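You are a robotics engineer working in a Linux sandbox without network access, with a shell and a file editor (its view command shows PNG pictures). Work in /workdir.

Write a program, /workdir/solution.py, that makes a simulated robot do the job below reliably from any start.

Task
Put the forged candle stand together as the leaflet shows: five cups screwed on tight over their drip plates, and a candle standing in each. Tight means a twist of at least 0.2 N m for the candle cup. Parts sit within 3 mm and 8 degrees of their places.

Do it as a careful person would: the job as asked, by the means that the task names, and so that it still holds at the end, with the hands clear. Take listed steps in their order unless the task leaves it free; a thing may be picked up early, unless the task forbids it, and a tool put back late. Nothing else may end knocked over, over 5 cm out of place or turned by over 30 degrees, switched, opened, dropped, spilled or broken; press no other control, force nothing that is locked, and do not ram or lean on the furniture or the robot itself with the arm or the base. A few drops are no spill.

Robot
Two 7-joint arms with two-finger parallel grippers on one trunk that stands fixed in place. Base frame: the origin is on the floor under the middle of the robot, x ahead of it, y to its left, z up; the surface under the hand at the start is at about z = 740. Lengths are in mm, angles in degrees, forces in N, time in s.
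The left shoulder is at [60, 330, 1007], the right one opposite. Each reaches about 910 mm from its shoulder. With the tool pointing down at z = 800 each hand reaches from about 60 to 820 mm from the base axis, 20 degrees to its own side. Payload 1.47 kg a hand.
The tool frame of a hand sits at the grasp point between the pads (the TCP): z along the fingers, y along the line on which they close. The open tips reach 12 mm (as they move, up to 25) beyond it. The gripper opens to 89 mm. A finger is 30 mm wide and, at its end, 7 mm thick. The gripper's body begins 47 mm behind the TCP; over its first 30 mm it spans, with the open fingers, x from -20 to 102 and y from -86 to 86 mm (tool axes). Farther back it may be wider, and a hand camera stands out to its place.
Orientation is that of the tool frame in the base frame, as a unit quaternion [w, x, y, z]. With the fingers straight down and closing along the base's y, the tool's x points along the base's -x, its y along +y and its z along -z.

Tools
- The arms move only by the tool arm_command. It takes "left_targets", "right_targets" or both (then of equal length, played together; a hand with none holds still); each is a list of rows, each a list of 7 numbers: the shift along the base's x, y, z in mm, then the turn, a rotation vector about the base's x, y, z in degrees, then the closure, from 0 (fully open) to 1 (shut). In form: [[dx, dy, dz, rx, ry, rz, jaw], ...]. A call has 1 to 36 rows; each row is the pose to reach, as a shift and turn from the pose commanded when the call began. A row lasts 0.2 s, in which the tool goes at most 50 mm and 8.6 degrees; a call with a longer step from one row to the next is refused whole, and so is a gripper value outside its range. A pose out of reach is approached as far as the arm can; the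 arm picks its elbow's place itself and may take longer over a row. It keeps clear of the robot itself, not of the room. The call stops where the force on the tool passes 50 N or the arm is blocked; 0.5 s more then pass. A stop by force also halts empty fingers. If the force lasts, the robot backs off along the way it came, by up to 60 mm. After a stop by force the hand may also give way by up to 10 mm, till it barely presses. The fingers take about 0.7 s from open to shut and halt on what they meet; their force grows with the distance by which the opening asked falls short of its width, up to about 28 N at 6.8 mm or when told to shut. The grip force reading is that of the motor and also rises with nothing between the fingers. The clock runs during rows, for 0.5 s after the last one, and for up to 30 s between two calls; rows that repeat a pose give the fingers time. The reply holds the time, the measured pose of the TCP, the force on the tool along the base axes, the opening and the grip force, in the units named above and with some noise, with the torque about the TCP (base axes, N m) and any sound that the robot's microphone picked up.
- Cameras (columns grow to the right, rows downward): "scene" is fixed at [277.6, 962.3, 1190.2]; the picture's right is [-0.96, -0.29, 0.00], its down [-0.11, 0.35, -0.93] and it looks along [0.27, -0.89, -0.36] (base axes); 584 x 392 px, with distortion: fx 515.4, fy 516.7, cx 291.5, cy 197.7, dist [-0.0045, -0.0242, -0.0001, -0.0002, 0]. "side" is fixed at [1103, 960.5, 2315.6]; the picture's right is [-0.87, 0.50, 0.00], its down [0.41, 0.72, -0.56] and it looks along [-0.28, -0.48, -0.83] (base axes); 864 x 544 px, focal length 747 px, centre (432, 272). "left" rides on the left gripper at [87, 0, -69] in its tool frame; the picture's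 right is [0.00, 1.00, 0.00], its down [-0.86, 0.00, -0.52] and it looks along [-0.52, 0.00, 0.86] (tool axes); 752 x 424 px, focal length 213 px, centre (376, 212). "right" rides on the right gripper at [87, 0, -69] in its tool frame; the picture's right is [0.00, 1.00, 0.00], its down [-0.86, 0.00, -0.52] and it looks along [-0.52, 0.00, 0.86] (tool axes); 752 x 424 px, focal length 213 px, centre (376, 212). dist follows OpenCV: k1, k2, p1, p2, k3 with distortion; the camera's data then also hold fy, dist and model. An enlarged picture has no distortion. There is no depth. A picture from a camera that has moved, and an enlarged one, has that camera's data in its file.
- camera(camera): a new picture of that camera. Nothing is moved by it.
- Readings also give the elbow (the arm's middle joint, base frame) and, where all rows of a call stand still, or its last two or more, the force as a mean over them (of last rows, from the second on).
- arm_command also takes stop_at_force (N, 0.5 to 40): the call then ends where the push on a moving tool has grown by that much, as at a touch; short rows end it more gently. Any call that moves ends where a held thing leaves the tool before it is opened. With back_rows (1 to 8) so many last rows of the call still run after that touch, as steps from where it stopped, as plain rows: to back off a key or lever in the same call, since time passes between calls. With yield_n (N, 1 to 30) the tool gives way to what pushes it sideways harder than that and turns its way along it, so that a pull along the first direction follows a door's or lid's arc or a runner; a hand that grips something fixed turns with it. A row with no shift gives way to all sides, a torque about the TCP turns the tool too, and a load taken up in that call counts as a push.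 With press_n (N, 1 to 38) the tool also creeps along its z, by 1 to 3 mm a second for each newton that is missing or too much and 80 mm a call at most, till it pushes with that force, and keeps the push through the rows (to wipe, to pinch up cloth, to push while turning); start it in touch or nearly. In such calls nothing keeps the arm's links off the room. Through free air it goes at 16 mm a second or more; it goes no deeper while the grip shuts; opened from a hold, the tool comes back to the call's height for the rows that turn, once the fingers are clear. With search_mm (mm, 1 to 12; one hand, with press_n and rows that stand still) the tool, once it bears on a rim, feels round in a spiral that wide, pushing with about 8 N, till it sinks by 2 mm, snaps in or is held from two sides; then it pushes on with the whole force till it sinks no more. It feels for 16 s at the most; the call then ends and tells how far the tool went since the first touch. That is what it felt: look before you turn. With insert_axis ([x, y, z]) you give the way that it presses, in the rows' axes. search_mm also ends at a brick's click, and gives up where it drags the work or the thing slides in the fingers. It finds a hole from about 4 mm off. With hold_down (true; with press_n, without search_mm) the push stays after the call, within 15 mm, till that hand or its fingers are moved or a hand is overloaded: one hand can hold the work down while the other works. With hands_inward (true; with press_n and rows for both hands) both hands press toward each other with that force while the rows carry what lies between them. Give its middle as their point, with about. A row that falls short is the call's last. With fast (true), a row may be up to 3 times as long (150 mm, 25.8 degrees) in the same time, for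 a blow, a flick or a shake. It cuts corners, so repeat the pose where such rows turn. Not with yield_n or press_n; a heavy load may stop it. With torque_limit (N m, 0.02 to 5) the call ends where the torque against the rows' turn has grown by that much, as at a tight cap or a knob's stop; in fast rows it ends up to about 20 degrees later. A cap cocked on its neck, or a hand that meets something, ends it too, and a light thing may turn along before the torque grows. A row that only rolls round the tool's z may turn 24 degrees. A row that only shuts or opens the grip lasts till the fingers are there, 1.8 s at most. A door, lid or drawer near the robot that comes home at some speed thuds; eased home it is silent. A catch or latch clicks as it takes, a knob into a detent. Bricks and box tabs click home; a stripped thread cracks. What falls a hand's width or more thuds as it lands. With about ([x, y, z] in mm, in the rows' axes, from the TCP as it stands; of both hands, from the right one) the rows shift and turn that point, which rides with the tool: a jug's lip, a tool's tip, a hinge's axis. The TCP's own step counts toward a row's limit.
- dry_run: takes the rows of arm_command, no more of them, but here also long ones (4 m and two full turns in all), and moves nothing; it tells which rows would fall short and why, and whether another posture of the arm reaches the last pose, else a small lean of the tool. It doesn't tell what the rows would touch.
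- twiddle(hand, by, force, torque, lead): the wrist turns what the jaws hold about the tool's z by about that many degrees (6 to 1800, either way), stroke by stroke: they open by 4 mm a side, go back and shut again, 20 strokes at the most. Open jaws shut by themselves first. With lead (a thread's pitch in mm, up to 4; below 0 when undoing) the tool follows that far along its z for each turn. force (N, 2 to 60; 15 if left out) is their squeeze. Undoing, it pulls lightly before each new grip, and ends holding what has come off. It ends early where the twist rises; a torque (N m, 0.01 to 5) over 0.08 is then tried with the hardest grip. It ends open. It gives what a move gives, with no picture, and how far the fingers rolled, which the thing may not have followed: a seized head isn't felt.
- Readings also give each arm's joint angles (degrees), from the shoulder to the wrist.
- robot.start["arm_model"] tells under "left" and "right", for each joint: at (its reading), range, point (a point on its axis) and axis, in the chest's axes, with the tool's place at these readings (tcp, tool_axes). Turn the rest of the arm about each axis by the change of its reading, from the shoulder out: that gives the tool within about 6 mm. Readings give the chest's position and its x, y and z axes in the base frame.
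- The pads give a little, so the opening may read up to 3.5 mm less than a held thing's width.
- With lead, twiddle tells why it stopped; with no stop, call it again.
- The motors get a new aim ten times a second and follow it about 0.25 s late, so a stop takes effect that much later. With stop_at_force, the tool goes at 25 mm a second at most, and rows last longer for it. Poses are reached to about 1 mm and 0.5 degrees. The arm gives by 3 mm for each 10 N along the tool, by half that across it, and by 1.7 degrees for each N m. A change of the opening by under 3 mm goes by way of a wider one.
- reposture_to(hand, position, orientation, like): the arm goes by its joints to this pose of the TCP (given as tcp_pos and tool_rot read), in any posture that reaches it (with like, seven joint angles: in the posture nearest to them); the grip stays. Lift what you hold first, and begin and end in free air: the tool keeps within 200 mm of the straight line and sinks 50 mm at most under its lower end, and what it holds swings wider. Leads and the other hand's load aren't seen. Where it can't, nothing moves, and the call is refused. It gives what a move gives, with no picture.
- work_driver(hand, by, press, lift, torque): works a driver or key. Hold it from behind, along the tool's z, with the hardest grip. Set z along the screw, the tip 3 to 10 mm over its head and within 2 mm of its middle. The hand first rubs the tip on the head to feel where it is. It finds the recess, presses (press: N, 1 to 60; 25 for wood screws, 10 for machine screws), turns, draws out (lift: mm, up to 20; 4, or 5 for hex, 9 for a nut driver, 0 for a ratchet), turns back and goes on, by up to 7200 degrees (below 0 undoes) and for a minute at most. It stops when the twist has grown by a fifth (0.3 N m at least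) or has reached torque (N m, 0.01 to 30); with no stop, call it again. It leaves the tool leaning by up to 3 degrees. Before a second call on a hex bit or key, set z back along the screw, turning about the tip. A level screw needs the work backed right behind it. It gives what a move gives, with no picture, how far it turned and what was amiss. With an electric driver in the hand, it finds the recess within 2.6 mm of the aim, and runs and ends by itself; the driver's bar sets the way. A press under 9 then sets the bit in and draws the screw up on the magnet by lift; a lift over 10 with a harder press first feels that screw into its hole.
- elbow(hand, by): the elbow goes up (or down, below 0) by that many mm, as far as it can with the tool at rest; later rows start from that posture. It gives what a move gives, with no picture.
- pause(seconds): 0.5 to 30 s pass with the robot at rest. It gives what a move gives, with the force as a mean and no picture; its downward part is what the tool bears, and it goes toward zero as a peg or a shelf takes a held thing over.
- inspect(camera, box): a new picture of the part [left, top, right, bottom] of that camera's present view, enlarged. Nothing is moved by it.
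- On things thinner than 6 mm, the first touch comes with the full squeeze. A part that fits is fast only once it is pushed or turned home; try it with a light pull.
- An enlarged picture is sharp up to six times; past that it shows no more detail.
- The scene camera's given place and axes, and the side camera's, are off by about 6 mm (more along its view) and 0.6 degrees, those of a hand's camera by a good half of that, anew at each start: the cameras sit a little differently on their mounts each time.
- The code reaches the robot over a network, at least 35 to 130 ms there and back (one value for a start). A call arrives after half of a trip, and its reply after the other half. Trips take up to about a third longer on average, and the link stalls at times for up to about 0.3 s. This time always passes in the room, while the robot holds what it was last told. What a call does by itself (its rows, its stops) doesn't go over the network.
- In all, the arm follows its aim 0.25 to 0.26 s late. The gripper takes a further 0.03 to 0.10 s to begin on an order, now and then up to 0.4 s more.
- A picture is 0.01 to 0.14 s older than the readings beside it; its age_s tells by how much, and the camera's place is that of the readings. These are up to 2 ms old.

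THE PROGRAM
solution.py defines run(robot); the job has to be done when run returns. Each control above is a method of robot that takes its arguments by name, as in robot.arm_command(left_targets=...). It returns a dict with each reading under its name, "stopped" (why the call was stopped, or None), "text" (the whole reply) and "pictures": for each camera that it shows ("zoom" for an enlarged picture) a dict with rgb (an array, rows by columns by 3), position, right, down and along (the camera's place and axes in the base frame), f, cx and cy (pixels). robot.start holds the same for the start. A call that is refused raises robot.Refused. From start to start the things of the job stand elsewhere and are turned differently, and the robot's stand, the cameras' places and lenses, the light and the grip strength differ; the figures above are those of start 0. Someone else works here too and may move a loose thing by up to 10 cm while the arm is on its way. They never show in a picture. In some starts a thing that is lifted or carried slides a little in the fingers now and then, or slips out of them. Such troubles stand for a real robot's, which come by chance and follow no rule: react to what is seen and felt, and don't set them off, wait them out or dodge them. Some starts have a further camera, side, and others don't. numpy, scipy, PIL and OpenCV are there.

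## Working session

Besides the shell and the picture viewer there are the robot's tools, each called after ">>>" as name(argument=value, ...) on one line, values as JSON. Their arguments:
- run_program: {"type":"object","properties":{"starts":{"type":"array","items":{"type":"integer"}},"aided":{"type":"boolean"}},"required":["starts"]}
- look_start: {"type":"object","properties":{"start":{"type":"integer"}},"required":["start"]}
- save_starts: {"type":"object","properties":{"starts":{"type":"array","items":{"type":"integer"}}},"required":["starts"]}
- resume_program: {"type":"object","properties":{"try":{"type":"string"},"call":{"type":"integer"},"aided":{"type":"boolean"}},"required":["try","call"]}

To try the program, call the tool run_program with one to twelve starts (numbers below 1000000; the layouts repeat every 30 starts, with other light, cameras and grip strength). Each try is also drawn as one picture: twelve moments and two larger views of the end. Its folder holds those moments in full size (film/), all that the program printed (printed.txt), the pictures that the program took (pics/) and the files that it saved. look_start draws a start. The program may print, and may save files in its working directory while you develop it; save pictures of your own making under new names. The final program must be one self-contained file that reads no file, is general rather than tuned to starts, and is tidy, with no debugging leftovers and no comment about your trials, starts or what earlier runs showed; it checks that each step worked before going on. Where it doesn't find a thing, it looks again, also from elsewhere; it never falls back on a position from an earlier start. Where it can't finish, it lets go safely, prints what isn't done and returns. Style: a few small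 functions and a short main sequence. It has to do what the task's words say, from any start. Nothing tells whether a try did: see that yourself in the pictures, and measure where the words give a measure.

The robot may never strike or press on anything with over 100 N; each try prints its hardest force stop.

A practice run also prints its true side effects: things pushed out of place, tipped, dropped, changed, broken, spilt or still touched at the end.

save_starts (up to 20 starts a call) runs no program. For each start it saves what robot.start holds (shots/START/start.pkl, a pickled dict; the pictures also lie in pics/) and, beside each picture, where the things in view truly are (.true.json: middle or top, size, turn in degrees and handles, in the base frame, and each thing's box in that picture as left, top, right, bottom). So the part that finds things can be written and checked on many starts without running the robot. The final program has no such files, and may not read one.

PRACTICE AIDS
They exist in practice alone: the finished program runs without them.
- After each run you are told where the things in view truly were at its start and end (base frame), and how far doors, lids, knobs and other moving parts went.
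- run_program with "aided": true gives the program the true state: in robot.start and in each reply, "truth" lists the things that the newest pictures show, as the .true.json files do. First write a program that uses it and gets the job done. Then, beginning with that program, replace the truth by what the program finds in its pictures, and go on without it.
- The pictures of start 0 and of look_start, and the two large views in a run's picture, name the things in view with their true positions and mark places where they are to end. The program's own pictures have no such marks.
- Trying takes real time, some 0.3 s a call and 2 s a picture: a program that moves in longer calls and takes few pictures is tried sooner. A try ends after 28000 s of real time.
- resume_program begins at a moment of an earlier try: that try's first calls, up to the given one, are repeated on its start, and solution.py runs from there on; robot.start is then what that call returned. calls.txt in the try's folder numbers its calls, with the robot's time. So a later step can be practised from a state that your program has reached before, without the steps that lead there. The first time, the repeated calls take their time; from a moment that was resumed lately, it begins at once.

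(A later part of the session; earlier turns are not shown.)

```bash
cd /workdir && cat src/e_scene.py
```

```text
# ---------------------------------------------------------------- the scene

LOOKOUTS = [(360, 480, 120, 10), (720, 480, 60, 10), (540, 600, -60, 40), (720, 300, -60, 25),
            (720, 180, 0, 25), (480, 240, 0, 25), (360, 120, 30, 25), (320, 200, -80, 25)]


class Scene:
    """The hands, and what they have seen on the table."""

    def __init__(self, robot):
        self.hands = [Hand(robot, side) for side in ("left", "right")]
        self.stand, self.loose, self.fixed, self.spots = None, [], NOTHING, NOTHING
        self.reserved, self.pending, self.upset = NOTHING, None, False

    def points(self, *without):
        things = [thing for thing in (self.stand, *self.loose) if thing and thing not in without]
        return np.vstack([self.fixed, *(thing.points() for thing in things)])

    def travel(self, hand, goal):
        """Takes the hand to the goal, after the other one has gone out of its way."""
        for other in self.hands:
            if other is not hand and not other.rests():
                other.travel(other.rest, self.points(other.held))
        near_post = self.stand and not self.stand.parts and np.linalg.norm((goal - self.stand.pose)[:2, 3]) < 220
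        hand.travel(goal, self.points(hand.held), bool(near_post and goal[2, 3] < TABLE + 235))

    def look_round(self, hand, offset):
        height = max(1020, self.stand.points()[:, 2].max() + 65 if self.stand else 0)
        views = []
        for x, y, yaw, tilt in LOOKOUTS:
            self.travel(hand, hand.drawn_in(aim((x - offset, y * hand.sign, height), (yaw - offset) * hand.sign, tilt)))
            if hand.width > 12:
                hand.grip(9)
            views.append(hand.look())
        if not hand.mount.any():
            hand.mount = calibrate(views)
        return views

    def map_table(self, views):
        """Notes the fixtures and the table's top. Returns the votes over it."""
        votes = vote(views)
        self.fixed, top = fixtures(views, votes), table_top(votes)
        self.spots = np.argwhere(ndimage.binary_erosion(top, iterations=20)[::8, ::8]) * 8 * CELL[:2] + CORNER[:2]
        for share in votes.values():
            share[top == 0] = 0
        return votes

    def find_stand(self, views, votes):
        stand, fits = self.stand or Thing("foot", shift(z=TABLE)), []
        for _, pose in guesses("foot", shift(z=TABLE), votes, 3):
            pose, near = pose @ spin(z=heading(stand.pose[:, 0])), nearest_views(views, pose[:3, 3] + 100 * UP)
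            fits.append(fit_turned(stand.edges, pose, near, 9, (4, 2, 0)) if stand.places("long arm")
                        else fit(stand.edges, pose, near, (9, 9, 0, 0, 0, 0), blurs=(4, 2, 0)))
        pose, score = max(fits, key=itemgetter(1), default=(None, 0))
        LOG.append(f"stand {score:.2f}")
        if score > .3:
            self.stand, stand.pose = stand, pose
            erase(votes, stand.points()[stand.points()[:, 2] < TABLE + 30], ("iron", "dark", "white"))
        return score > .3


# ---------------------------------------------------------------- picking up and putting down

TILTS = (0, 15, 25, 35, 45, 55, 65, -15, -25, -35)
Plan = namedtuple("Plan", "hand hold goal")


def pinch(point, yaw, tilt, width, depth):
    """The tool pose that has the point well between the pads, and the fingertips depth under it."""
    inset = depth / (np.cos(np.radians(tilt)) + abs(np.sin(np.radians(tilt))))
    return aim(point, yaw, tilt) @ shift(np.sign(tilt) * max(15.5 - inset, 0), 0, inset - fingertip(width))


def grasps(thing, tilt):
    """The tool poses with this tilt for holding the thing."""
    kind, angle, toward = thing.kind, lean(thing.pose), heading(thing.pose[:, 2])
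    if thing.name in SEATS and angle > 45:  # on its side: by the ends of its hub, the fingertips just clear of the bar
        corner = apply(thing.pose, (0, 9.5 * np.sign(thing.pose[2, 1]), 7.5))
        return [aim(corner, toward + 180 * (side > 0), tilt) @ shift(8.5 * side, 0, -fingertip(kind.width))
                for side in (1, -1) if side * tilt >= 0]
    if thing.name in SEATS:
        yaws = heading(thing.pose[:, 0]) + np.array([0, 180])
    elif 8 < angle < 172:
        yaws = toward + np.arange(0, 360, 90 if thing.name in ("cup", "collar") else 180)
    else:
        yaws = range(0, 360, 15)
    point = apply(thing.pose, (0, 0, kind.grip if angle < 20 or thing.name in ("plate", *SEATS) else .55 * kind.height))
    floor = max(thing.points()[:, 2].min() * thing.fallen, TABLE)
    return [pinch(point, yaw, tilt, kind.width, min(kind.depth, max(point[2] - floor - 2.5, 1.5))) for yaw in yaws]


def around(points, pose):
    """The points that an arm working at this pose could meet."""
    return points[(np.linalg.norm(points - pose[:3, 3], axis=1) < 260) | (points[:, 2] > TABLE + 70)]


def effort(hand, tool, width, points, rise):
    """How awkward it is to come to this tool pose and to rise from it; infinite if it cannot be done."""
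    if not (hand.reaches(tool) and hand.reaches(shift(z=rise) @ tool)):
        return np.inf
    room = 10
    for distance in (0, 50, 100, 150):
        room = min(room, hand.room(backed(tool, distance), width, points))
        if room < 0:
            return np.inf
    mishaps = sum(np.linalg.norm(step_between(pose, tool) * (1, 1, 1, 3, 3, 3)) < 100 for pose in hand.mishaps)
    return (1.5 * (10 - room) + max(abs(hand.stretch(tool) - 430) - 170, 0) / 4
            + abs(hand.twist(tool)[0]) / 15 + 5 * hand.rests() + 15 * mishaps)


def ranked(scene, thing, tools, points):
    """Each hand's two easiest of the tool poses, as effort, hand and the thing's pose in the hand."""
    own = thing.points()[np.linalg.norm(thing.points() - tools[0][:3, 3], axis=1) > 45]
    points, best = around(np.r_[points, own], tools[0]), []
    for hand in scene.hands:
        rated = [(effort(hand, tool, thing.kind.width + 18, points, 35), hand, np.linalg.inv(tool) @ thing.pose)
                 for tool in tools]
        best += sorted(rated, key=first)[:2]
    return [entry for entry in best if entry[0] < np.inf]


def alike(name, pose):
    """The poses in which such a thing is as good as at this pose."""
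    poses = [pose @ spin(z=yaw) for yaw in range(0, 360, 180 if name in SEATS else 15)]
    if name in REVERSIBLE:
        poses += [pose @ shift(z=KINDS[name].height) @ spin(x=180) for pose in poses]
    return poses


def plan_carry(scene, thing, place, rise, tilts=TILTS):
    """The easiest way to take the thing to the place, or None."""
    points, best = scene.points(thing), (np.inf, None)
    there = around(points[np.linalg.norm(points[:, :2] - place[:2, 3], axis=1) > 16], place)
    for tilt in tilts:
        for cost, hand, hold in ranked(scene, thing, grasps(thing, tilt), points) if abs(tilt) < best[0] else ():
            for goal in alike(thing.name, place):
                end = goal @ np.linalg.inv(hold)
                if end[2, 2] < -.4 and abs(tilt) + cost < best[0]:
                    total = abs(tilt) + cost + effort(hand, end, thing.kind.width + 14, there, rise)
                    best = min(best, (total, Plan(hand, hold, goal)), key=first)
    return best[1]


def sight(scene, hand, thing, spread):
    """Finds the thing again, near where it was, in an enlarged picture."""
    near = thing.exposed()
    near = near[np.linalg.norm(apply(thing.pose, near[:, :3]) - hand.pose[:3, 3], axis=1) < 230]
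    view = hand.look(apply(thing.pose, near[:, :3]))
    pose, score = fit(near, thing.pose, [view], spread, scene.points(thing), blurs=(3, 1, 0), trust=.03)
    if score < .4:
        raise Trouble(f"the {thing.name} is not where it was")
    thing.pose = pose


def watch(scene, point, slant, distance, away=0):
    """Takes a camera about so far away, to see the point from that distance and slant. Returns its hand."""
    points, rated = scene.points(), []
    for yaw, tilt, more in np.mgrid[0:360:15, 0:51 - slant:25, 0:101:50].reshape(3, -1).T:
        eye = point + apply(spin(z=yaw) @ spin(y=slant), (distance + more) * UP)
        tool = aim(eye, yaw, tilt) @ shift(*-CAMERA[:3, 3])
        rated += [(tilt + more / 5 + abs(np.linalg.norm(step_between(hand.pose, tool)) - away) / 5
                   + effort(hand, tool, hand.width, points, 0), hand, tool) for hand in scene.hands]
    cost, hand, tool = min(rated, key=first)
    if cost == np.inf:
        raise Trouble("no hand can look there")
    scene.travel(hand, tool)
    return hand


def look_down_post(scene):
    """Finds how the flat post is turned; only its top shows that well."""
    stand = scene.stand
    points = apply(stand.pose, POST_TOP[:, :3])
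    view = watch(scene, points.mean(0), 0, 135).look(points)
    pose, _ = fit(stud(shift(z=191)), stand.pose, [view], (7, 7, 0, 0, 0, 0), blurs=(1.5, .8, 0))
    pose, score = fit_turned(POST_TOP[POST_TOP[:, 2] == 178], pose, [view], .5, (.3, 0))
    if score < .4:
        raise Trouble("the post is not where it was")
    stand.pose = pose


def take(scene, hand, thing, hold):
    """Looks at the thing from close by and closes the fingers on it."""
    tool = thing.pose @ np.linalg.inv(hold)
    scene.travel(hand, backed(tool))
    hand.grip(thing.kind.width + 18)
    tilt = 3 * (thing.name == "candle")
    sight(scene, hand, thing, (10, 10, 6, 12, 12, 12) if thing.fallen else (10, 10, 0, tilt, tilt, 8 * (thing.name in SEATS)))
    tool = nudged(tool, step_between(tool, thing.pose @ np.linalg.inv(hold)) * (1, 1, 1, 0, 0, 1), tool[:3, 3])
    hand.move(backed(tool, 40))
    if hand.move(tool, touch=8) and np.linalg.norm(step_between(tool, hand.pose)[:3]) > 3:
        raise Trouble(f"the fingers met something on their way to the {thing.name}")
    hand.grip(0)
    if hand.width < thing.kind.width / 2:
        raise Trouble(f"the fingers missed the {thing.name}")
    hand.held, hand.hold = thing, spin(y=step_between(hold, np.linalg.inv(hand.pose) @ thing.pose)[4]) @ hold


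def pick_up(scene, thing, plan):
    hand = plan.hand
    take(scene, hand, thing, plan.hold)
    scene.loose.remove(thing)
    raised = shift(z=35) @ hand.pose
    hand.move(raised if hand.room(raised, hand.width, scene.points()) > -2 else backed(hand.pose, 25), pace=12)


def let_go(hand, distance=50):
    hand.held = None
    hand.grip(min(hand.width + 16, 89))
    hand.move(hand.drawn_in(backed(hand.pose, distance)), pace=20)


def check_hold(hand, view):
    """Finds how the held thing sits between the fingers, and tells by how much that differs from before."""
    thing, before = hand.held, hand.pose @ hand.hold
    for spread, blurs in (((7, 1, 7, 3, 12, 2), (2, 1, .4, 0)), ((16, 2, 16, 25, 40, 12), (5, 3, 2, 1, 0))):
        pose, score = fit(thing.edges, before, [view], spread, axes=hand.pose[:3, :3], blurs=blurs, trust=.1 / spread[1])
        if score > .45:
            thing.pose, hand.hold = pose, np.linalg.inv(hand.pose) @ pose
            return abs(step_between(before, pose)).max()
    return np.inf


def unrest(name, pose):
    """How far from standing such a thing ends when it is let go in this pose; infinite if that is unsure."""
    angle = min(lean(pose), 180 - lean(pose)) if name in REVERSIBLE else lean(pose)
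    if angle < (6 if name == "candle" else 12):
        return 3 * angle
    return np.inf if name == "plate" else 300 if abs(angle - 90) < 15 else 600 if angle > 168 else np.inf


def free_spots(scene, thing):
    """Spots on the table within easy reach, the roomy and near ones first."""
    spots = scene.spots[scene.spots[:, 0] > 290]
    reach = np.min([np.linalg.norm(spots - hand.shoulder[:2], axis=1) for hand in scene.hands], 0)
    way = np.linalg.norm(spots - thing.pose[:2, 3], axis=1)
    space = cKDTree(np.r_[scene.points(thing), scene.reserved][:, :2]).query(spots)[0]
    cost = way + 6 * np.maximum(120 - space, 0)
    return spots[[index for index in np.argsort(cost) if 340 < reach[index] < 640 and way[index] > 50]]


def plan_landing(scene, thing, options):
    """The best way to set the thing on a free spot, with one of the holds (effort, hand, hold), or None."""
    points, spots = scene.points(thing), free_spots(scene, thing)[:100:7]
    taken = cKDTree(np.r_[points, scene.reserved][:, :2])
    ways = [(cost + abs(tilt) / 3 + unrest(thing.name, aim(UP, 0, tilt) @ hold), hand, hold, tilt)
            for cost, hand, hold in options for tilt in TILTS]
    for _, hand, hold, tilt in sorted((way for way in ways if way[0] < np.inf), key=first):
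        rated = [(np.inf, None)]
        for yaw in range(0, 360, 30):
            pose = aim(UP, yaw, tilt) @ hold
            body = apply(pose, thinned(thing.outline, 8))
            for index, spot in enumerate(spots):
                offset = np.r_[spot - body.mean(0)[:2], TABLE - apply(pose, thing.outline)[:, 2].min()]
                goal, space = shift(*offset) @ pose, taken.query((body + offset)[:, :2])[0].min()
                if space > 25 and index < min(rated, key=first)[0]:
                    rated.append((index + max(60 - space, 0) + effort(hand, goal @ np.linalg.inv(hold), thing.kind.width + 16,
                                                                       around(points, goal), 30), goal))
        cost, goal = min(rated, key=first)
        if cost < np.inf:
            return Plan(hand, hold, goal)
    return None


def put_down(scene, hand, goal):
    """Sets the held thing on the table."""
    def tool(height):
        return shift(z=height) @ goal @ np.linalg.inv(hand.hold)
    thing = hand.held
    scene.travel(hand, tool(35))
    check_hold(hand, hand.look(thing.points()))
    hand.move(tool(35), tool(22))
    hand.move(tool(-8), touch=3)
    let_go(hand)
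    upright = shift(*apply(goal, (0, 0, thing.kind.height / 2))[:2], TABLE) @ spin(z=heading(goal[:, 0]))
    scene.loose.append(Thing(thing.name, upright) if unrest(thing.name, goal) < 100 else Thing(thing.name, goal, True))


def holds(scene, thing, points):
    """The ways to take the thing from among the points, if need be off its middle."""
    aside = max(11, thing.kind.height / 3)
    options = [(abs(tilt) / 3, grasps(thing, tilt)) for tilt in TILTS]
    options.append((20, [tool @ shift(x) for tool in grasps(thing, 0) for x in (aside, -aside)]))
    return [(fee + cost, hand, hold) for fee, tools in options for cost, hand, hold in ranked(scene, thing, tools, points)]


def park(scene, thing):
    """Moves the thing to a free spot, and stands it up as far as one move can; tells whether a hand could."""
    plan = plan_landing(scene, thing, holds(scene, thing, scene.points(thing)))
    if plan:
        pick_up(scene, thing, plan)
        put_down(scene, plan.hand, plan.goal)
    return plan is not None


def free_hands(scene):
    """Sets down what a hand still holds, and takes both hands to rest."""
    for hand in scene.hands:
        rise = 40
        if hand.held and np.linalg.norm((hand.held.pose - scene.stand.pose)[:2, 3]) < 20:
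            rise = max(rise, TABLE + 225 - hand.held.points()[:, 2].min())
        if not hand.rests():
            rise = rise if scene.stand else max(1040 - hand.pose[2, 3], 0)
            hand.move(hand.drawn_in(shift(z=rise) @ hand.pose if hand.held else backed(hand.pose, rise)), pace=15)
        if hand.held:
            check_hold(hand, hand.look(hand.held.points()))
            plan = plan_landing(scene, hand.held, [(0, hand, hand.hold)])
            if not plan:
                raise Trouble(f"no place to set the {hand.held.name} down")
            put_down(scene, hand, plan.goal)
    for hand in scene.hands:
        if scene.stand and not hand.rests():
            try:
                hand.travel(hand.rest, scene.points())
            except Trouble:                 # wound up: go by the joints, high over everything
                hand.move(hand.drawn_in(shift(z=max(1150 - hand.pose[2, 3], 0)) @ hand.pose))
                hand.unwind(shift(z=90) @ hand.rest)
        hand.unwind(hand.rest)


# ---------------------------------------------------------------- sliding

LEVEL = np.array([1, 1, 0, 0, 0, 1])


def glide(start, end, pace):
    step = step_between(start, end)
    count = int(max(np.linalg.norm(step[:3]), 2.5 * abs(step[5])) / pace) + 1
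    return [nudged(start, step * part, start[:3, 3]) for part in np.arange(1, count + 1) / count]


def plan_slide(scene, thing, options, ends, claim):
    """The cheapest slide to one of the ends (cost, pose): its plan, the area it needs and the things in that area.

    The claim, in the thing's own axes, is an area round its end in which nothing else should stand.
    """
    others = [other for other in (scene.stand, *scene.loose) if other is not thing]
    plots = [thinned(points * (1, 1, 0), 5) for points in (scene.fixed, *(other.points() for other in others))]
    owner = np.repeat(np.arange(len(plots)), [len(plot) for plot in plots])
    fees = np.array([3000] + [{"foot": 3000, "plate": 1500, "candle": 1500}.get(other.name, 300 if other.name in SEATS else 100)
                              for other in others])
    outline, plots, rated = thinned(thing.outline * (1, 1, 0), 12), np.vstack(plots), []
    for cost, end in ends:
        swept = np.vstack([apply(pose, outline) for pose in glide(thing.pose, end, 20)]) * (1, 1, 0)
        area = np.r_[swept, apply(end, claim) * (1, 1, 0)]
        close = cKDTree(area).query(plots, distance_upper_bound=14)[0] < 14
        close[owner == 0] = cKDTree(swept).query(plots[owner == 0], distance_upper_bound=10)[0] < 10
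        hit = np.unique(owner[close])
        rated.append((cost + fees[hit].sum(), end, area, [others[index - 1] for index in hit if fees[index] < 1000]))
    grips = sorted(((tilt + cost, hand, hold) for tilt, tools in options
                    for cost, hand, hold in ranked(scene, thing, tools, scene.points(thing))), key=first)
    for _, end, area, blockers in sorted(rated, key=first)[:60]:
        points = scene.points(thing, *blockers)
        for _, hand, hold in grips:
            if all(effort(hand, pose @ np.linalg.inv(hold), 30, points, 0) < np.inf for pose in glide(thing.pose, end, 60)[::-1]):
                return Plan(hand, hold, end), area, blockers
    return None, None, None


def slide(scene, thing, options, ends, claim):
    """Clears the way, then draws the thing over the table; tells whether a hand could."""
    plan, area, blockers = plan_slide(scene, thing, options, ends, claim)
    if not plan:
        return False
    hand, reserved = plan.hand, scene.reserved
    scene.reserved = np.r_[reserved, area]
    while blockers:
        moved = next((blocker for blocker in blockers if park(scene, blocker)), None)
        if not moved:
            raise Trouble(f"the {blockers[0].name} is in the way of the {thing.name}")
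        blockers.remove(moved)
    scene.reserved = reserved
    take(scene, hand, thing, plan.hold)
    start = thing.pose
    try:
        hand.move(*(pose @ np.linalg.inv(hand.hold) for pose in glide(start, plan.goal, 10)))
    finally:
        thing.pose = nudged(start, step_between(start, thing.pose) * LEVEL, start[:3, 3])
        let_go(hand)
    sight(scene, hand, thing, (12, 12, 0, 0, 0, 12 * (thing.name in SEATS)))
    return True


def awkwardness(scene, spot):
    """How much harder than need be it is for both hands to work on a stand at this spot."""
    far = max(np.linalg.norm(spot - hand.shoulder[:2]) for hand in scene.hands)
    return max(far - 520, 0) + abs(spot[0] - 450) / 4 if far < 560 and spot[0] > 375 else np.inf


def bring_foot_in(scene):
    """Slides the foot to where both hands can work straight down on all five seats."""
    foot = scene.stand
    spots = np.mgrid[-170:171:10, -170:171:10, 0:1].reshape(3, -1).T
    across = np.sort(abs(spots[:, :2]), 1)[:, 0]
    claim = spots[(np.linalg.norm(spots, axis=1) < 100) | (across < 55) & (np.hypot(spots[:, 0] / 170, spots[:, 1] / 140) < 1)]
    ends = [(awkwardness(scene, spot) + abs(turn), shift(*spot, TABLE) @ spin(z=heading(foot.pose[:, 0]) + turn))
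            for spot in np.mgrid[380:520:20, -140:141:20].reshape(2, -1).T for turn in (0, 30, -30, 60, -60)
            if awkwardness(scene, spot) < np.inf]
    options = [(-tilt / 2, [backed(aim(apply(foot.pose, (0, 0, foot.kind.height - 50 / np.cos(np.radians(tilt)))),
                                       heading(foot.pose[:, 0]) + yaw, tilt), 10) for yaw in range(0, 360, 90)])
               for tilt in (55, 45)]        # held any higher, it would tip
    if not slide(scene, foot, options, ends, claim):
        raise Trouble("no hand can slide the foot within reach")
    look_down_post(scene)
    scene.reserved = apply(foot.pose, claim)


def bring_arm_in(scene, arm):
    """Slides an arm by one of its seats until a hand can take it by the hub."""
    span, rise = SEATS[arm.name]
    options = [(tilt, [pinch(apply(arm.pose, (x, 0, rise - 2)), yaw, tilt, 24, 10) for yaw in range(0, 360, 15)])
               for x in (span, -span) for tilt in TILTS[:6]]
    ends = []
    for x, y, turn in np.mgrid[-210:1:30, -120:121:30, -60:61:20].reshape(3, -1).T:
        moved = Thing(arm.name, nudged(arm.pose, np.array([x, y, 0, 0, 0, turn]), arm.pose[:3, 3]), arm.fallen)
        if any(hand.reaches(shift(15, 0, 40) @ tool) for hand in scene.hands
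               for tilt in (0, 25, 35) for tool in grasps(moved, tilt)):
            ends.append((np.hypot(x, y) / 2 + abs(turn), moved.pose))
    return slide(scene, arm, options, ends, np.mgrid[-20:21:10, -50:51:10, 0:1].reshape(3, -1).T)


# ---------------------------------------------------------------- making room

def free_ways(scene, stuck, thing):
    """The ways along which the thing, which is the stuck one or the stand, is free to slide.

    With each come the room that the stuck thing then has, itself as it then lies, and the points round it.
    """
    body, others, rest = thinned(thing.points(), 6), cKDTree(scene.points(thing)), scene.points(stuck, scene.stand)
    for yaw, length in product(range(0, 360, 15), (40, 80)):
        way = apply(spin(z=yaw), (length, 0, 0))
        contacts = [np.sum(others.query(body + part * way, distance_upper_bound=7)[0] < 7) for part in np.linspace(0, 1, 6)]
        end = body.mean(0)[:2] + way[:2]
        on_top = np.linalg.norm(scene.spots - end, axis=1).min() < 20 and end[0] < 800
        if max(contacts) <= 1.2 * contacts[0] and (on_top if thing is stuck else awkwardness(scene, end) < 50):
            moved = Thing(stuck.name, shift(*way * (thing is stuck)) @ stuck.pose, True)
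            points = np.r_[rest, scene.stand.points() + way * (thing is not stuck)]
            yield cKDTree(points[:, :2]).query(moved.points()[:, :2])[0].clip(0, 90).mean(), way, moved, points


def plan_shove(scene, thing, way):
    """The hand that can best push the thing along the way with its shut fingers, and their first and last pose."""
    body, along = thing.points(), unit(way)
    near, middle = around(scene.points(thing), shift(*body.mean(0))), body.mean(0)
    for height in TABLE + np.array([3, 11, 19]):
        met = body[(abs(body[:, 2] - height - 5) < 4) & (abs(np.cross(body - middle, along)[:, 2]) < 15)]
        rear, rated = np.r_[middle[:2], height] + along * ((met - middle) @ along).min(initial=0), [(np.inf,)]
        for yaw, tilt, hand in product(range(0, 360, 30), (0, 25, 45, -25), scene.hands) if len(met) else ():
            start, end = (pinch(point, yaw, tilt, 0, 0) for point in (rear - 18 * along, rear + way - 8 * along))
            cost = abs(tilt) / 3 + effort(hand, start, 0, np.r_[near, body], 30)
            for part in (.25, .5, .75, 1) if cost < np.inf else ():
                cost += effort(hand, shift(*part * (end - start)[:3, 3]) @ start, 0, near, 30) / 4
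            rated.append((cost, hand, start, end))
        if min(rated, key=first)[0] < np.inf:
            return min(rated, key=first)[1:]
    return None


def shove(scene, stuck):
    """Pushes the stuck thing, or else the stand, so that a hand can then take the former or it at least has more room."""
    ways = [(thing, *entry) for thing in (stuck, scene.stand)
            for entry in sorted(free_ways(scene, stuck, thing), key=first, reverse=True)]
    for enough, (thing, _, way, moved, points) in product((True, False), ways):
        plan = (not enough or holds(scene, moved, points)) and plan_shove(scene, thing, way)
        if plan:
            hand, start, end = plan
            LOG.append(f"shove {thing.name} by {way} from {start[:3, 3]} tilt {180 - lean(start):.0f}")
            scene.travel(hand, backed(start))
            hand.grip(0)
            if not hand.move(start, touch=5):
                hand.move(end, touch=8 if thing is stuck else 35)
            hand.move(backed(hand.pose), pace=20)
            return


def make_room(scene, stuck):
    """Moves a neighbour that keeps the hands from the thing; tells whether there was one."""
    others = [other for other in scene.loose if 0 < np.linalg.norm((other.pose - stuck.pose)[:3, 3]) < 160]
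    return not holds(scene, stuck, scene.points(stuck)) and any(
        holds(scene, stuck, scene.points(stuck, other)) and park(scene, other) for other in others)
```

```bash
cd /workdir && cat src/f_job.py; cat dev/tail.py; cat dev/stress.py; cat dev/build.sh
```

```text
# ---------------------------------------------------------------- the job

TORQUE = .4                                 # N m; tight is 0.2 or more
ON_SEAT = {"plate": 0, "cup": 1.5, "candle": 14}


def seats(stand):
    """The five seats in the stand's axes, the highest first."""
    found = [shift(z=190)]
    for name, (span, rise) in reversed(SEATS.items()):
        arm = (stand.places(name) or [spin(z=90 * (name == "short arm"))])[0]
        found += [shift(*apply(arm, (x, 0, 0))[:2], STACK[name] + rise) for x in (span, -span)]
    return found


def to_do(stand):
    """The parts that the stand still lacks, with their places, in the leaflet's order."""
    steps = [(name, shift(z=height) @ spin(z=90 * (name == "short arm"))) for name, height in STACK.items()]
    steps += [(name, shift(z=height) @ seat) for name, height in ON_SEAT.items()
              for seat in seats(stand)[::-1 if name == "candle" else 1]]
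    return [step for step in steps if not stand.has(*step)]


def entry_height(name):
    """How far over its place a part first meets the post, stud or cup that guides it."""
    return KINDS["foot"].height - STACK[name] if name in STACK else {"plate": 10, "cup": 8.5, "candle": 21.5}[name]


def fetch(scene, name, place):
    """Picks up such a part in a way that suits its place; first brings it within reach if need be."""
    goal = scene.stand.pose @ place
    lowest = shift(z=max(entry_height(name) - KINDS[name].grip - 52, 0)) @ goal
    for _ in range(5):
        things = sorted((thing for thing in scene.loose if thing.name == name),
                        key=lambda thing: np.linalg.norm(thing.pose[:2, 3] - goal[:2, 3]))
        if not things:
            raise Trouble(f"no {name} in sight")
        for thing in things:
            rise = goal[2, 3] + entry_height(name) + 25 - lowest[2, 3]
            plan = lean(thing.pose) < 20 and plan_carry(scene, thing, lowest, rise, (0,) if name == "cup" else TILTS)
            if plan:
                pick_up(scene, thing, plan)
                return plan.hand, place @ np.linalg.inv(lowest) @ plan.goal
        if any(park(scene, thing) for thing in things) or any(make_room(scene, thing) for thing in things):
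            continue
        if name not in SEATS or not bring_arm_in(scene, things[0]):
            shove(scene, things[0])
            break
    raise Trouble(f"no hand can take the {name}")


def line_up(scene, hand, place):
    """Holds the part over its place and looks at both. Returns the place as seen."""
    thing, stand = hand.held, scene.stand
    entry, seen = entry_height(thing.name), stand.pose
    depth = {"plate": 15, "cup": 4.5, "candle": 3}.get(thing.name, 40)
    offset = stand.edges[:, :3] - apply(place, (0, 0, thing.kind.height * (place[2, 2] < 0))) - entry * UP
    guide = stand.edges[(np.linalg.norm(offset[:, :2], axis=1) < 28) & (offset[:, 2] > -depth)]
    for _ in range(3):
        goal = seen @ place
        hover = backed(shift(z=entry) @ goal @ np.linalg.inv(hand.hold), max(28, .8 * thing.kind.width))
        if np.linalg.norm(hover[:3, 3] - hand.pose[:3, 3]) > 70:
            scene.travel(hand, hover)
        else:
            hand.move(hover)
        held = thing.points()
        view = hand.look(np.r_[held[np.linalg.norm(held - hand.pose[:3, 3], axis=1) < 75], apply(seen, guide[:, :3])])
        change = check_hold(hand, view)
        if change > 15:
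            raise Trouble(f"the {thing.name} has moved in the fingers")
        seen, score = fit(stand.edges if thing.name in STACK else guide, seen, [view], (10, 10, 0, 0, 0, 0),
                          thing.points(), blurs=(3, 1, .4, 0), trust=.05)
        if thing.name == "cup":             # the plate may lie a little off the stud's middle
            seen, _ = fit(stud(shift(z=-ON_SEAT["cup"]) @ place), seen, [view], (1.8, 1.8, 0, 0, 0, 0), blurs=(.4, 0), trust=.05)
        if score < .35:
            raise Trouble("the stand is not where it was")
        if max(change, np.linalg.norm((seen @ place - goal)[:3, 3])) < 4:
            break
    return seen @ place


def lower(scene, hand, place):
    """Lowers the held part over its guide, as far as the hand can follow it."""
    name = hand.held.name
    entry = entry_height(name)
    for offset in (0, 0, 0, .7, -.7, 0):    # the camera is least sure along its own direction
        tool = line_up(scene, hand, place) @ np.linalg.inv(hand.hold) @ shift(offset)
        top = apply(np.linalg.inv(tool), scene.stand.pose[:3, 3] + KINDS["foot"].height * UP)
        end = max((top[2] + 42) / tool[2, 2], -1) if name in STACK else -2
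        for height in (entry + 12, entry + 3):
            hand.move(shift(z=height) @ tool)
        for _ in range(4):
            hand.move(shift(z=end) @ tool, touch=15 if name in STACK else 5)
            x, y, left = step_between(tool, hand.pose)[:3]
            LOG.append(f"lower {name}: entry {entry} end {end:.1f} left {left:.1f} miss {step_between(tool, hand.pose)} F {hand.force}")
            if left < max(end, 0) + {"plate": 2, "cup": 5.5, "candle": 8}.get(name, 4):
                return
            if name not in STACK or left > entry - 8:
                break
            tool = shift(*(x, y) + hand.force[:2] / 4) @ tool       # caught on the post, whose push shows the way
            hand.move(shift(z=left + 4) @ tool)
        if name in STACK and left < entry - 30:                     # past the taper: let go, it slides home
            return
        hand.move(shift(z=entry + 20) @ tool, pace=15)
    raise Trouble(f"the {name} does not go on")


def screw(hand):
    """Turns the cup between the fingers until it is tight, and lets go."""
    cup, hand.held = hand.held, None
    if lean(hand.pose) < 178.5:
        hand.grip(cup.kind.width + 12)
        hand.move(aim((*cup.pose[:2, 3], hand.pose[2, 3]), heading(hand.pose[:, 1]) + 90))
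    for _ in range(4):
        text = hand.call("twiddle", hand=hand.side, by=1440, lead=1, torque=TORQUE)["text"]
        LOG.append("twiddle " + text.split("]]")[-1].replace("\n", " | ") + f" z {hand.pose[2, 3]:.1f}")
        hand.jaw = float(1 - hand.width / 89)
        if "torque asked for" in text or "no room" in text:
            break
    let_go(hand, 40)
    hand.roll_back()
    if "torque asked for" not in text:
        raise Trouble("the cup does not get tight")


def confirm(scene, name, place):
    """Looks, from a second side if need be, whether such a part sits on the place, and records that."""
    stand, edges = scene.stand, Thing(name, place).exposed()
    others = [part for part in stand.parts if part[1] is not place]
    stand.load(others)
    goal, blockers = stand.pose @ place, stand.points()
    stand.load([*others, (name, place)])
    points, tilt = apply(goal, edges[:, :3]), 10 * (name == "plate") + 4 * (name in SEATS or name == "candle")
    for away in (0, 100):
        hand = watch(scene, points.mean(0), 40, 170, away)
        if hand.width < 30:
            hand.grip(50)
        view = hand.look(points)
        pose, score = fit(edges, goal, [view], (5, 5, 12, tilt, tilt, 6 * (name in SEATS)), blockers, blurs=(3, 1, 0), trust=.05)
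        off = step_between(goal, pose)
        LOG.append(f"confirm {name}: score {score:.2f} off {off}")
        if score > .45 and off[2] < (6 if name in ("cup", "candle") else 3) and lean(pose) < 6:
            stand.load([*others, (name, place @ spin(z=off[5]) if name in SEATS else place)])
            return True
    stand.load(others)
    return False


def mount(scene, name, place):
    """Puts one part on its place and checks that it sits there."""
    hand, held_place = fetch(scene, name, place)
    scene.pending = name, place
    lower(scene, hand, held_place)
    if name == "cup":
        screw(hand)
    else:
        let_go(hand, 40)
    if not confirm(scene, name, place):
        raise Trouble(f"the {name} does not sit on its place")
    scene.pending = None


def review(scene):
    """Checks the stand: the part last handled may have gone on after all, and a plate or candle may have come off."""
    stand = scene.stand
    if scene.pending and confirm(scene, *scene.pending) and scene.pending[0] == "cup":
        cup = Thing("cup", stand.pose @ scene.pending[1])
        _, hand, hold = min(ranked(scene, cup, grasps(cup, 0), scene.fixed), key=first)
        take(scene, hand, cup, hold)
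        screw(hand)
    scene.pending = None
    for name, place in stand.parts:
        if name == "candle" or name == "plate" and not stand.has("cup", place):
            confirm(scene, name, place)


def survey(scene):
    """Finds the stand and all that is not yet on it; looks again from elsewhere if something is missing."""
    views, seen = [], False
    for offset in (0, 40):
        views += [view for hand in scene.hands for view in scene.look_round(hand, offset)]
        votes = scene.map_table(views)
        seen = scene.find_stand(views, votes)
        if seen:
            if not scene.stand.places("long arm"):
                look_down_post(scene)
            review(scene)
            wanted = Counter(name for name, _ in to_do(scene.stand))
            scene.loose = search(views, votes, wanted, [scene.stand], scene.upset or offset > 0)
            if len(scene.loose) == sum(wanted.values()):
                break
    if not seen:
        raise Trouble("the foot is not in sight")


def assemble(scene):
    """Puts on all that the stand lacks, then checks it."""
    if not scene.stand.parts:
        bring_foot_in(scene)
    while to_do(scene.stand):
        mount(scene, *to_do(scene.stand)[0])
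    review(scene)
    if to_do(scene.stand):
        raise Trouble("a candle has come off")


def run(robot):
    scene, most, setbacks = Scene(robot), 0, 0
    while setbacks < 6:
        try:
            free_hands(scene)
            survey(scene)
            assemble(scene)
            break
        except Trouble as trouble:
            print("Trouble:", trouble)
            LOG.append(f"TROUBLE {trouble}")
            scene.upset = True
            for hand in scene.hands:
                hand.mishaps.append(hand.pose)
            done = len(scene.stand.parts) if scene.stand else 0
            most, setbacks = max(most, done), 0 if done > most else setbacks + 1
    try:
        free_hands(scene)
    except Trouble as trouble:
        print("Trouble:", trouble)
    lacking = [name for name, _ in to_do(scene.stand)] if scene.stand else ["everything"]
    print("Not done: " + ", ".join(lacking) if lacking else "The candle stand is together.")

# ---- development harness
import os as _os, time as _time, pickle as _pickle, traceback as _tb
np.set_printoptions(suppress=True,precision=1,linewidth=250)
class _Log(list):
    clock=0; calls=0; pics=0
    def append(s,x):
        if isinstance(x,str): open('log.txt','a').write(f'[{s.clock:.0f}s c{s.calls}] {x}\n')
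LOG=_Log()
class _Robot:
    def __init__(s,r): s.r=r; s.start=r.start; s.Refused=r.Refused
    def __getattr__(s,k):
        def f(**kw):
            r=getattr(s.r,k)(**kw); LOG.calls+=1; LOG.clock=r.get('clock',LOG.clock)
            if r.get('pictures'): LOG.pics+=1; LOG.truth=r.get('truth')
            if k=='arm_command':
                side='left' if 'left_targets' in kw else 'right'; rows=kw[side+'_targets']
                extra=' | '.join(l for l in r['text'].split('\n') if not l.startswith(('left_','right_','chest','clock','stops so far')) and 'joints allow' not in l)
                open('moves.txt','a').write(f"[{LOG.clock:.0f}s c{LOG.calls}] {side} n={len(rows)} {np.array(rows[-1])} -> {r[side+'_tcp_pos']} w={r[side+'_grip_width']} F={r[side+'_contact_force']} T={r[side+'_wrist_torque']} q={np.round(r[side+'_joint angles']).astype(int)} {extra}\n")
                if extra and 'as much as was asked' not in extra: LOG.append('NOTE '+extra[:200])
            return r
        return f
_fit=fit
def fit(edges,pose,views,spread,blockers=NOTHING,**kw):
    p,sc=_fit(edges,pose,views,spread,blockers,**kw)
    import sys; who=sys._getframe(1).f_code.co_name
    if len(views)==1 and who!='<genexpr>':
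        v=views[0]; n=len(_os.listdir('fits'))//2
        LOG.append(f'  fit#{n} {who} {sc:.2f} at {p[:3,3]} moved {step_between(pose,p)}')
        im=(255*(v.rgb/255.)**.7).astype('u1')
        for u in v.pixel(visible(edges,p,v,blockers)[0]): cv2.circle(im,tuple((u*8).round().astype(int).tolist()),8,(0,255,0),-1,cv2.LINE_AA,3)
        cv2.putText(im,f'{n} {who} {sc:.2f}',(5,25),0,.9,(255,0,0),2); cv2.imwrite(f'fits/{n:03d}.jpg',im[...,::-1])
        d=dict(v.__dict__,fields={},rgb=cv2.imencode('.jpg',v.rgb,[1,97])[1])
        _pickle.dump((who,edges.astype('f4'),pose,d,spread,blockers[np.linalg.norm(blockers-v.eye,axis=1)<300].astype('f4'),kw,p,sc,getattr(LOG,'truth',None)),open(f'fits/{n:03d}.pkl','wb'))
    return p,sc
_ft=fit_turned
def fit_turned(e,p,v,*a):
    r=_ft(e,p,v,*a)
    if len(v)==1: LOG.append(f'  turned {r[1]:.2f} yaw {heading(r[0][:,0]):.1f}')
    return r
def _wrap(name,text):
    f=globals()[name]
    def g(*a,**k):
        LOG.append(name+' '+text(*a,**k)); return f(*a,**k)
    globals()[name]=g
def _tool(p): return f'{p[:3,3]} yaw {wrap(heading(p[:3,1])+90):.0f} tilt {180-lean(p):.0f}'
_wrap('take',lambda sc,h,t,hold:f'{t.name} {h.side} '+_tool(t.pose@np.linalg.inv(hold)))
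_wrap('put_down',lambda sc,h,g:f'{h.held.name} at {g[:3,3]} lean {lean(g):.0f} '+_tool(g@np.linalg.inv(h.hold)))
def _state(sc): return dict(stand=sc.stand and (sc.stand.pose,sc.stand.parts),loose=[(t.name,t.pose,t.fallen) for t in sc.loose],fixed=sc.fixed,spots=sc.spots,reserved=sc.reserved,pending=sc.pending,hands=[(h.mount,h.bias,h.lag,h.jaw) for h in sc.hands])
def restore(sc,f):
    d=_pickle.load(open(f,'rb')); sc.stand=Thing('foot',d['stand'][0]); sc.stand.load(d['stand'][1])
    sc.loose=[Thing(*a) for a in d['loose']]; sc.fixed,sc.spots,sc.reserved,sc.pending=d['fixed'],d['spots'],d['reserved'],d.get('pending')
    for h,v in zip(sc.hands,d['hands']): h.mount,h.bias,h.lag,h.jaw=v
def _save(sc,*a):
    _pickle.dump(_state(sc),open(f'state_{LOG.calls}.pkl','wb')); return f'{a[0] if a else ""} cpu {_time.process_time():.0f}'
for _n in ('mount','bring_foot_in','free_hands'): _wrap(_n,_save)
def resumed(robot,run,call):
    LOG.calls=call; r=robot.pause(seconds=.5); lens=_pickle.load(open('/workdir/shots/0/start.pkl','rb'))['pictures']; robot.start=dict(r,pictures=lens)
    sc=Scene(robot); restore(sc,f'/workdir/runs/{run}/state_{call}.pkl')
    for h in sc.hands: h.read(r)
    return sc
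_vote=vote
def vote(views):
    _pickle.dump([dict(v.__dict__,fields={},truth=getattr(LOG,'truth',None)) for v in views],open(f'views_{LOG.calls}.pkl','wb')); return _vote(views)
_search=search
def search(views,votes,wanted,known,upset):
    F=_search(views,votes,wanted,known,upset); low=sorted(F,key=lambda t:t.score-t.fallen)[:max(2,sum(t.fallen for t in F))]
    LOG.append(f'found {len(F)} of {sum(wanted.values())} lacking {dict(wanted-Counter(t.name for t in F))} lowest '+'; '.join(f'{t.name} {t.pose[:3,3].round().astype(int)} {lean(t.pose):.0f} {t.score:.2f}'+'*'*t.fallen for t in low)); return F
_run=run
def run(robot):
    _os.makedirs('fits',exist_ok=True)
    try: globals().get('experiment',_run)(_Robot(robot))
    except Exception: LOG.append('CRASH '+' | '.join(l.strip() for l in _tb.format_exc().split('\n') if l.startswith(('  File',)) or l[:1].isalpha() or l[:1]=='<')[-400:].replace('File "solution.py", ','')); print('crash')
    import resource; LOG.append(f'end cpu {_time.process_time():.0f} rss {resource.getrusage(0).ru_maxrss//1024}')

STRESS=.3
_send=Hand.send; _rng=np.random.default_rng(int(_time.time()*1000)%2**31+_os.getpid()); _drops=[]
def send(h,steps,**o):
    if h.held and h.held.name!='foot' and len(steps)>=8 and not o and h.held.pose[2,3]>TABLE+20 and _rng.random()<STRESS and len(_drops)<7:
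        k=int(_rng.integers(1,min(len(steps),15)+1)); _drops.append(k); name=h.held.name
        rows=[[*map(float,s),1. if i<k-1 else max(1-(h.width+30)/89,0)] for i,s in enumerate(steps[:k+1])]
        h.read(h.robot.arm_command(**{h.side+'_targets':rows})); LOG.append(f'DROP {name} row {k} of {len(steps)} at {h.pose[:3,3]}')
        h.read(h.robot.arm_command(**{h.side+'_targets':[[0,0,0,0,0,0,1.]]}))
        return _send(h,[np.zeros(6)])
    return _send(h,steps,**o)
Hand.send=send
_fh=free_hands; _fails=[]
def free_hands(sc):
    _fails.append((len(sc.stand.parts) if sc.stand else 0,len(_drops)))
    if _fails.count(_fails[-1])>4: raise RuntimeError('given up')
    return _fh(sc)
cd /workdir; cat src/[a-y]_*.py dev/tail.py $1 > solution.py; python3 -m py_compile solution.py
```

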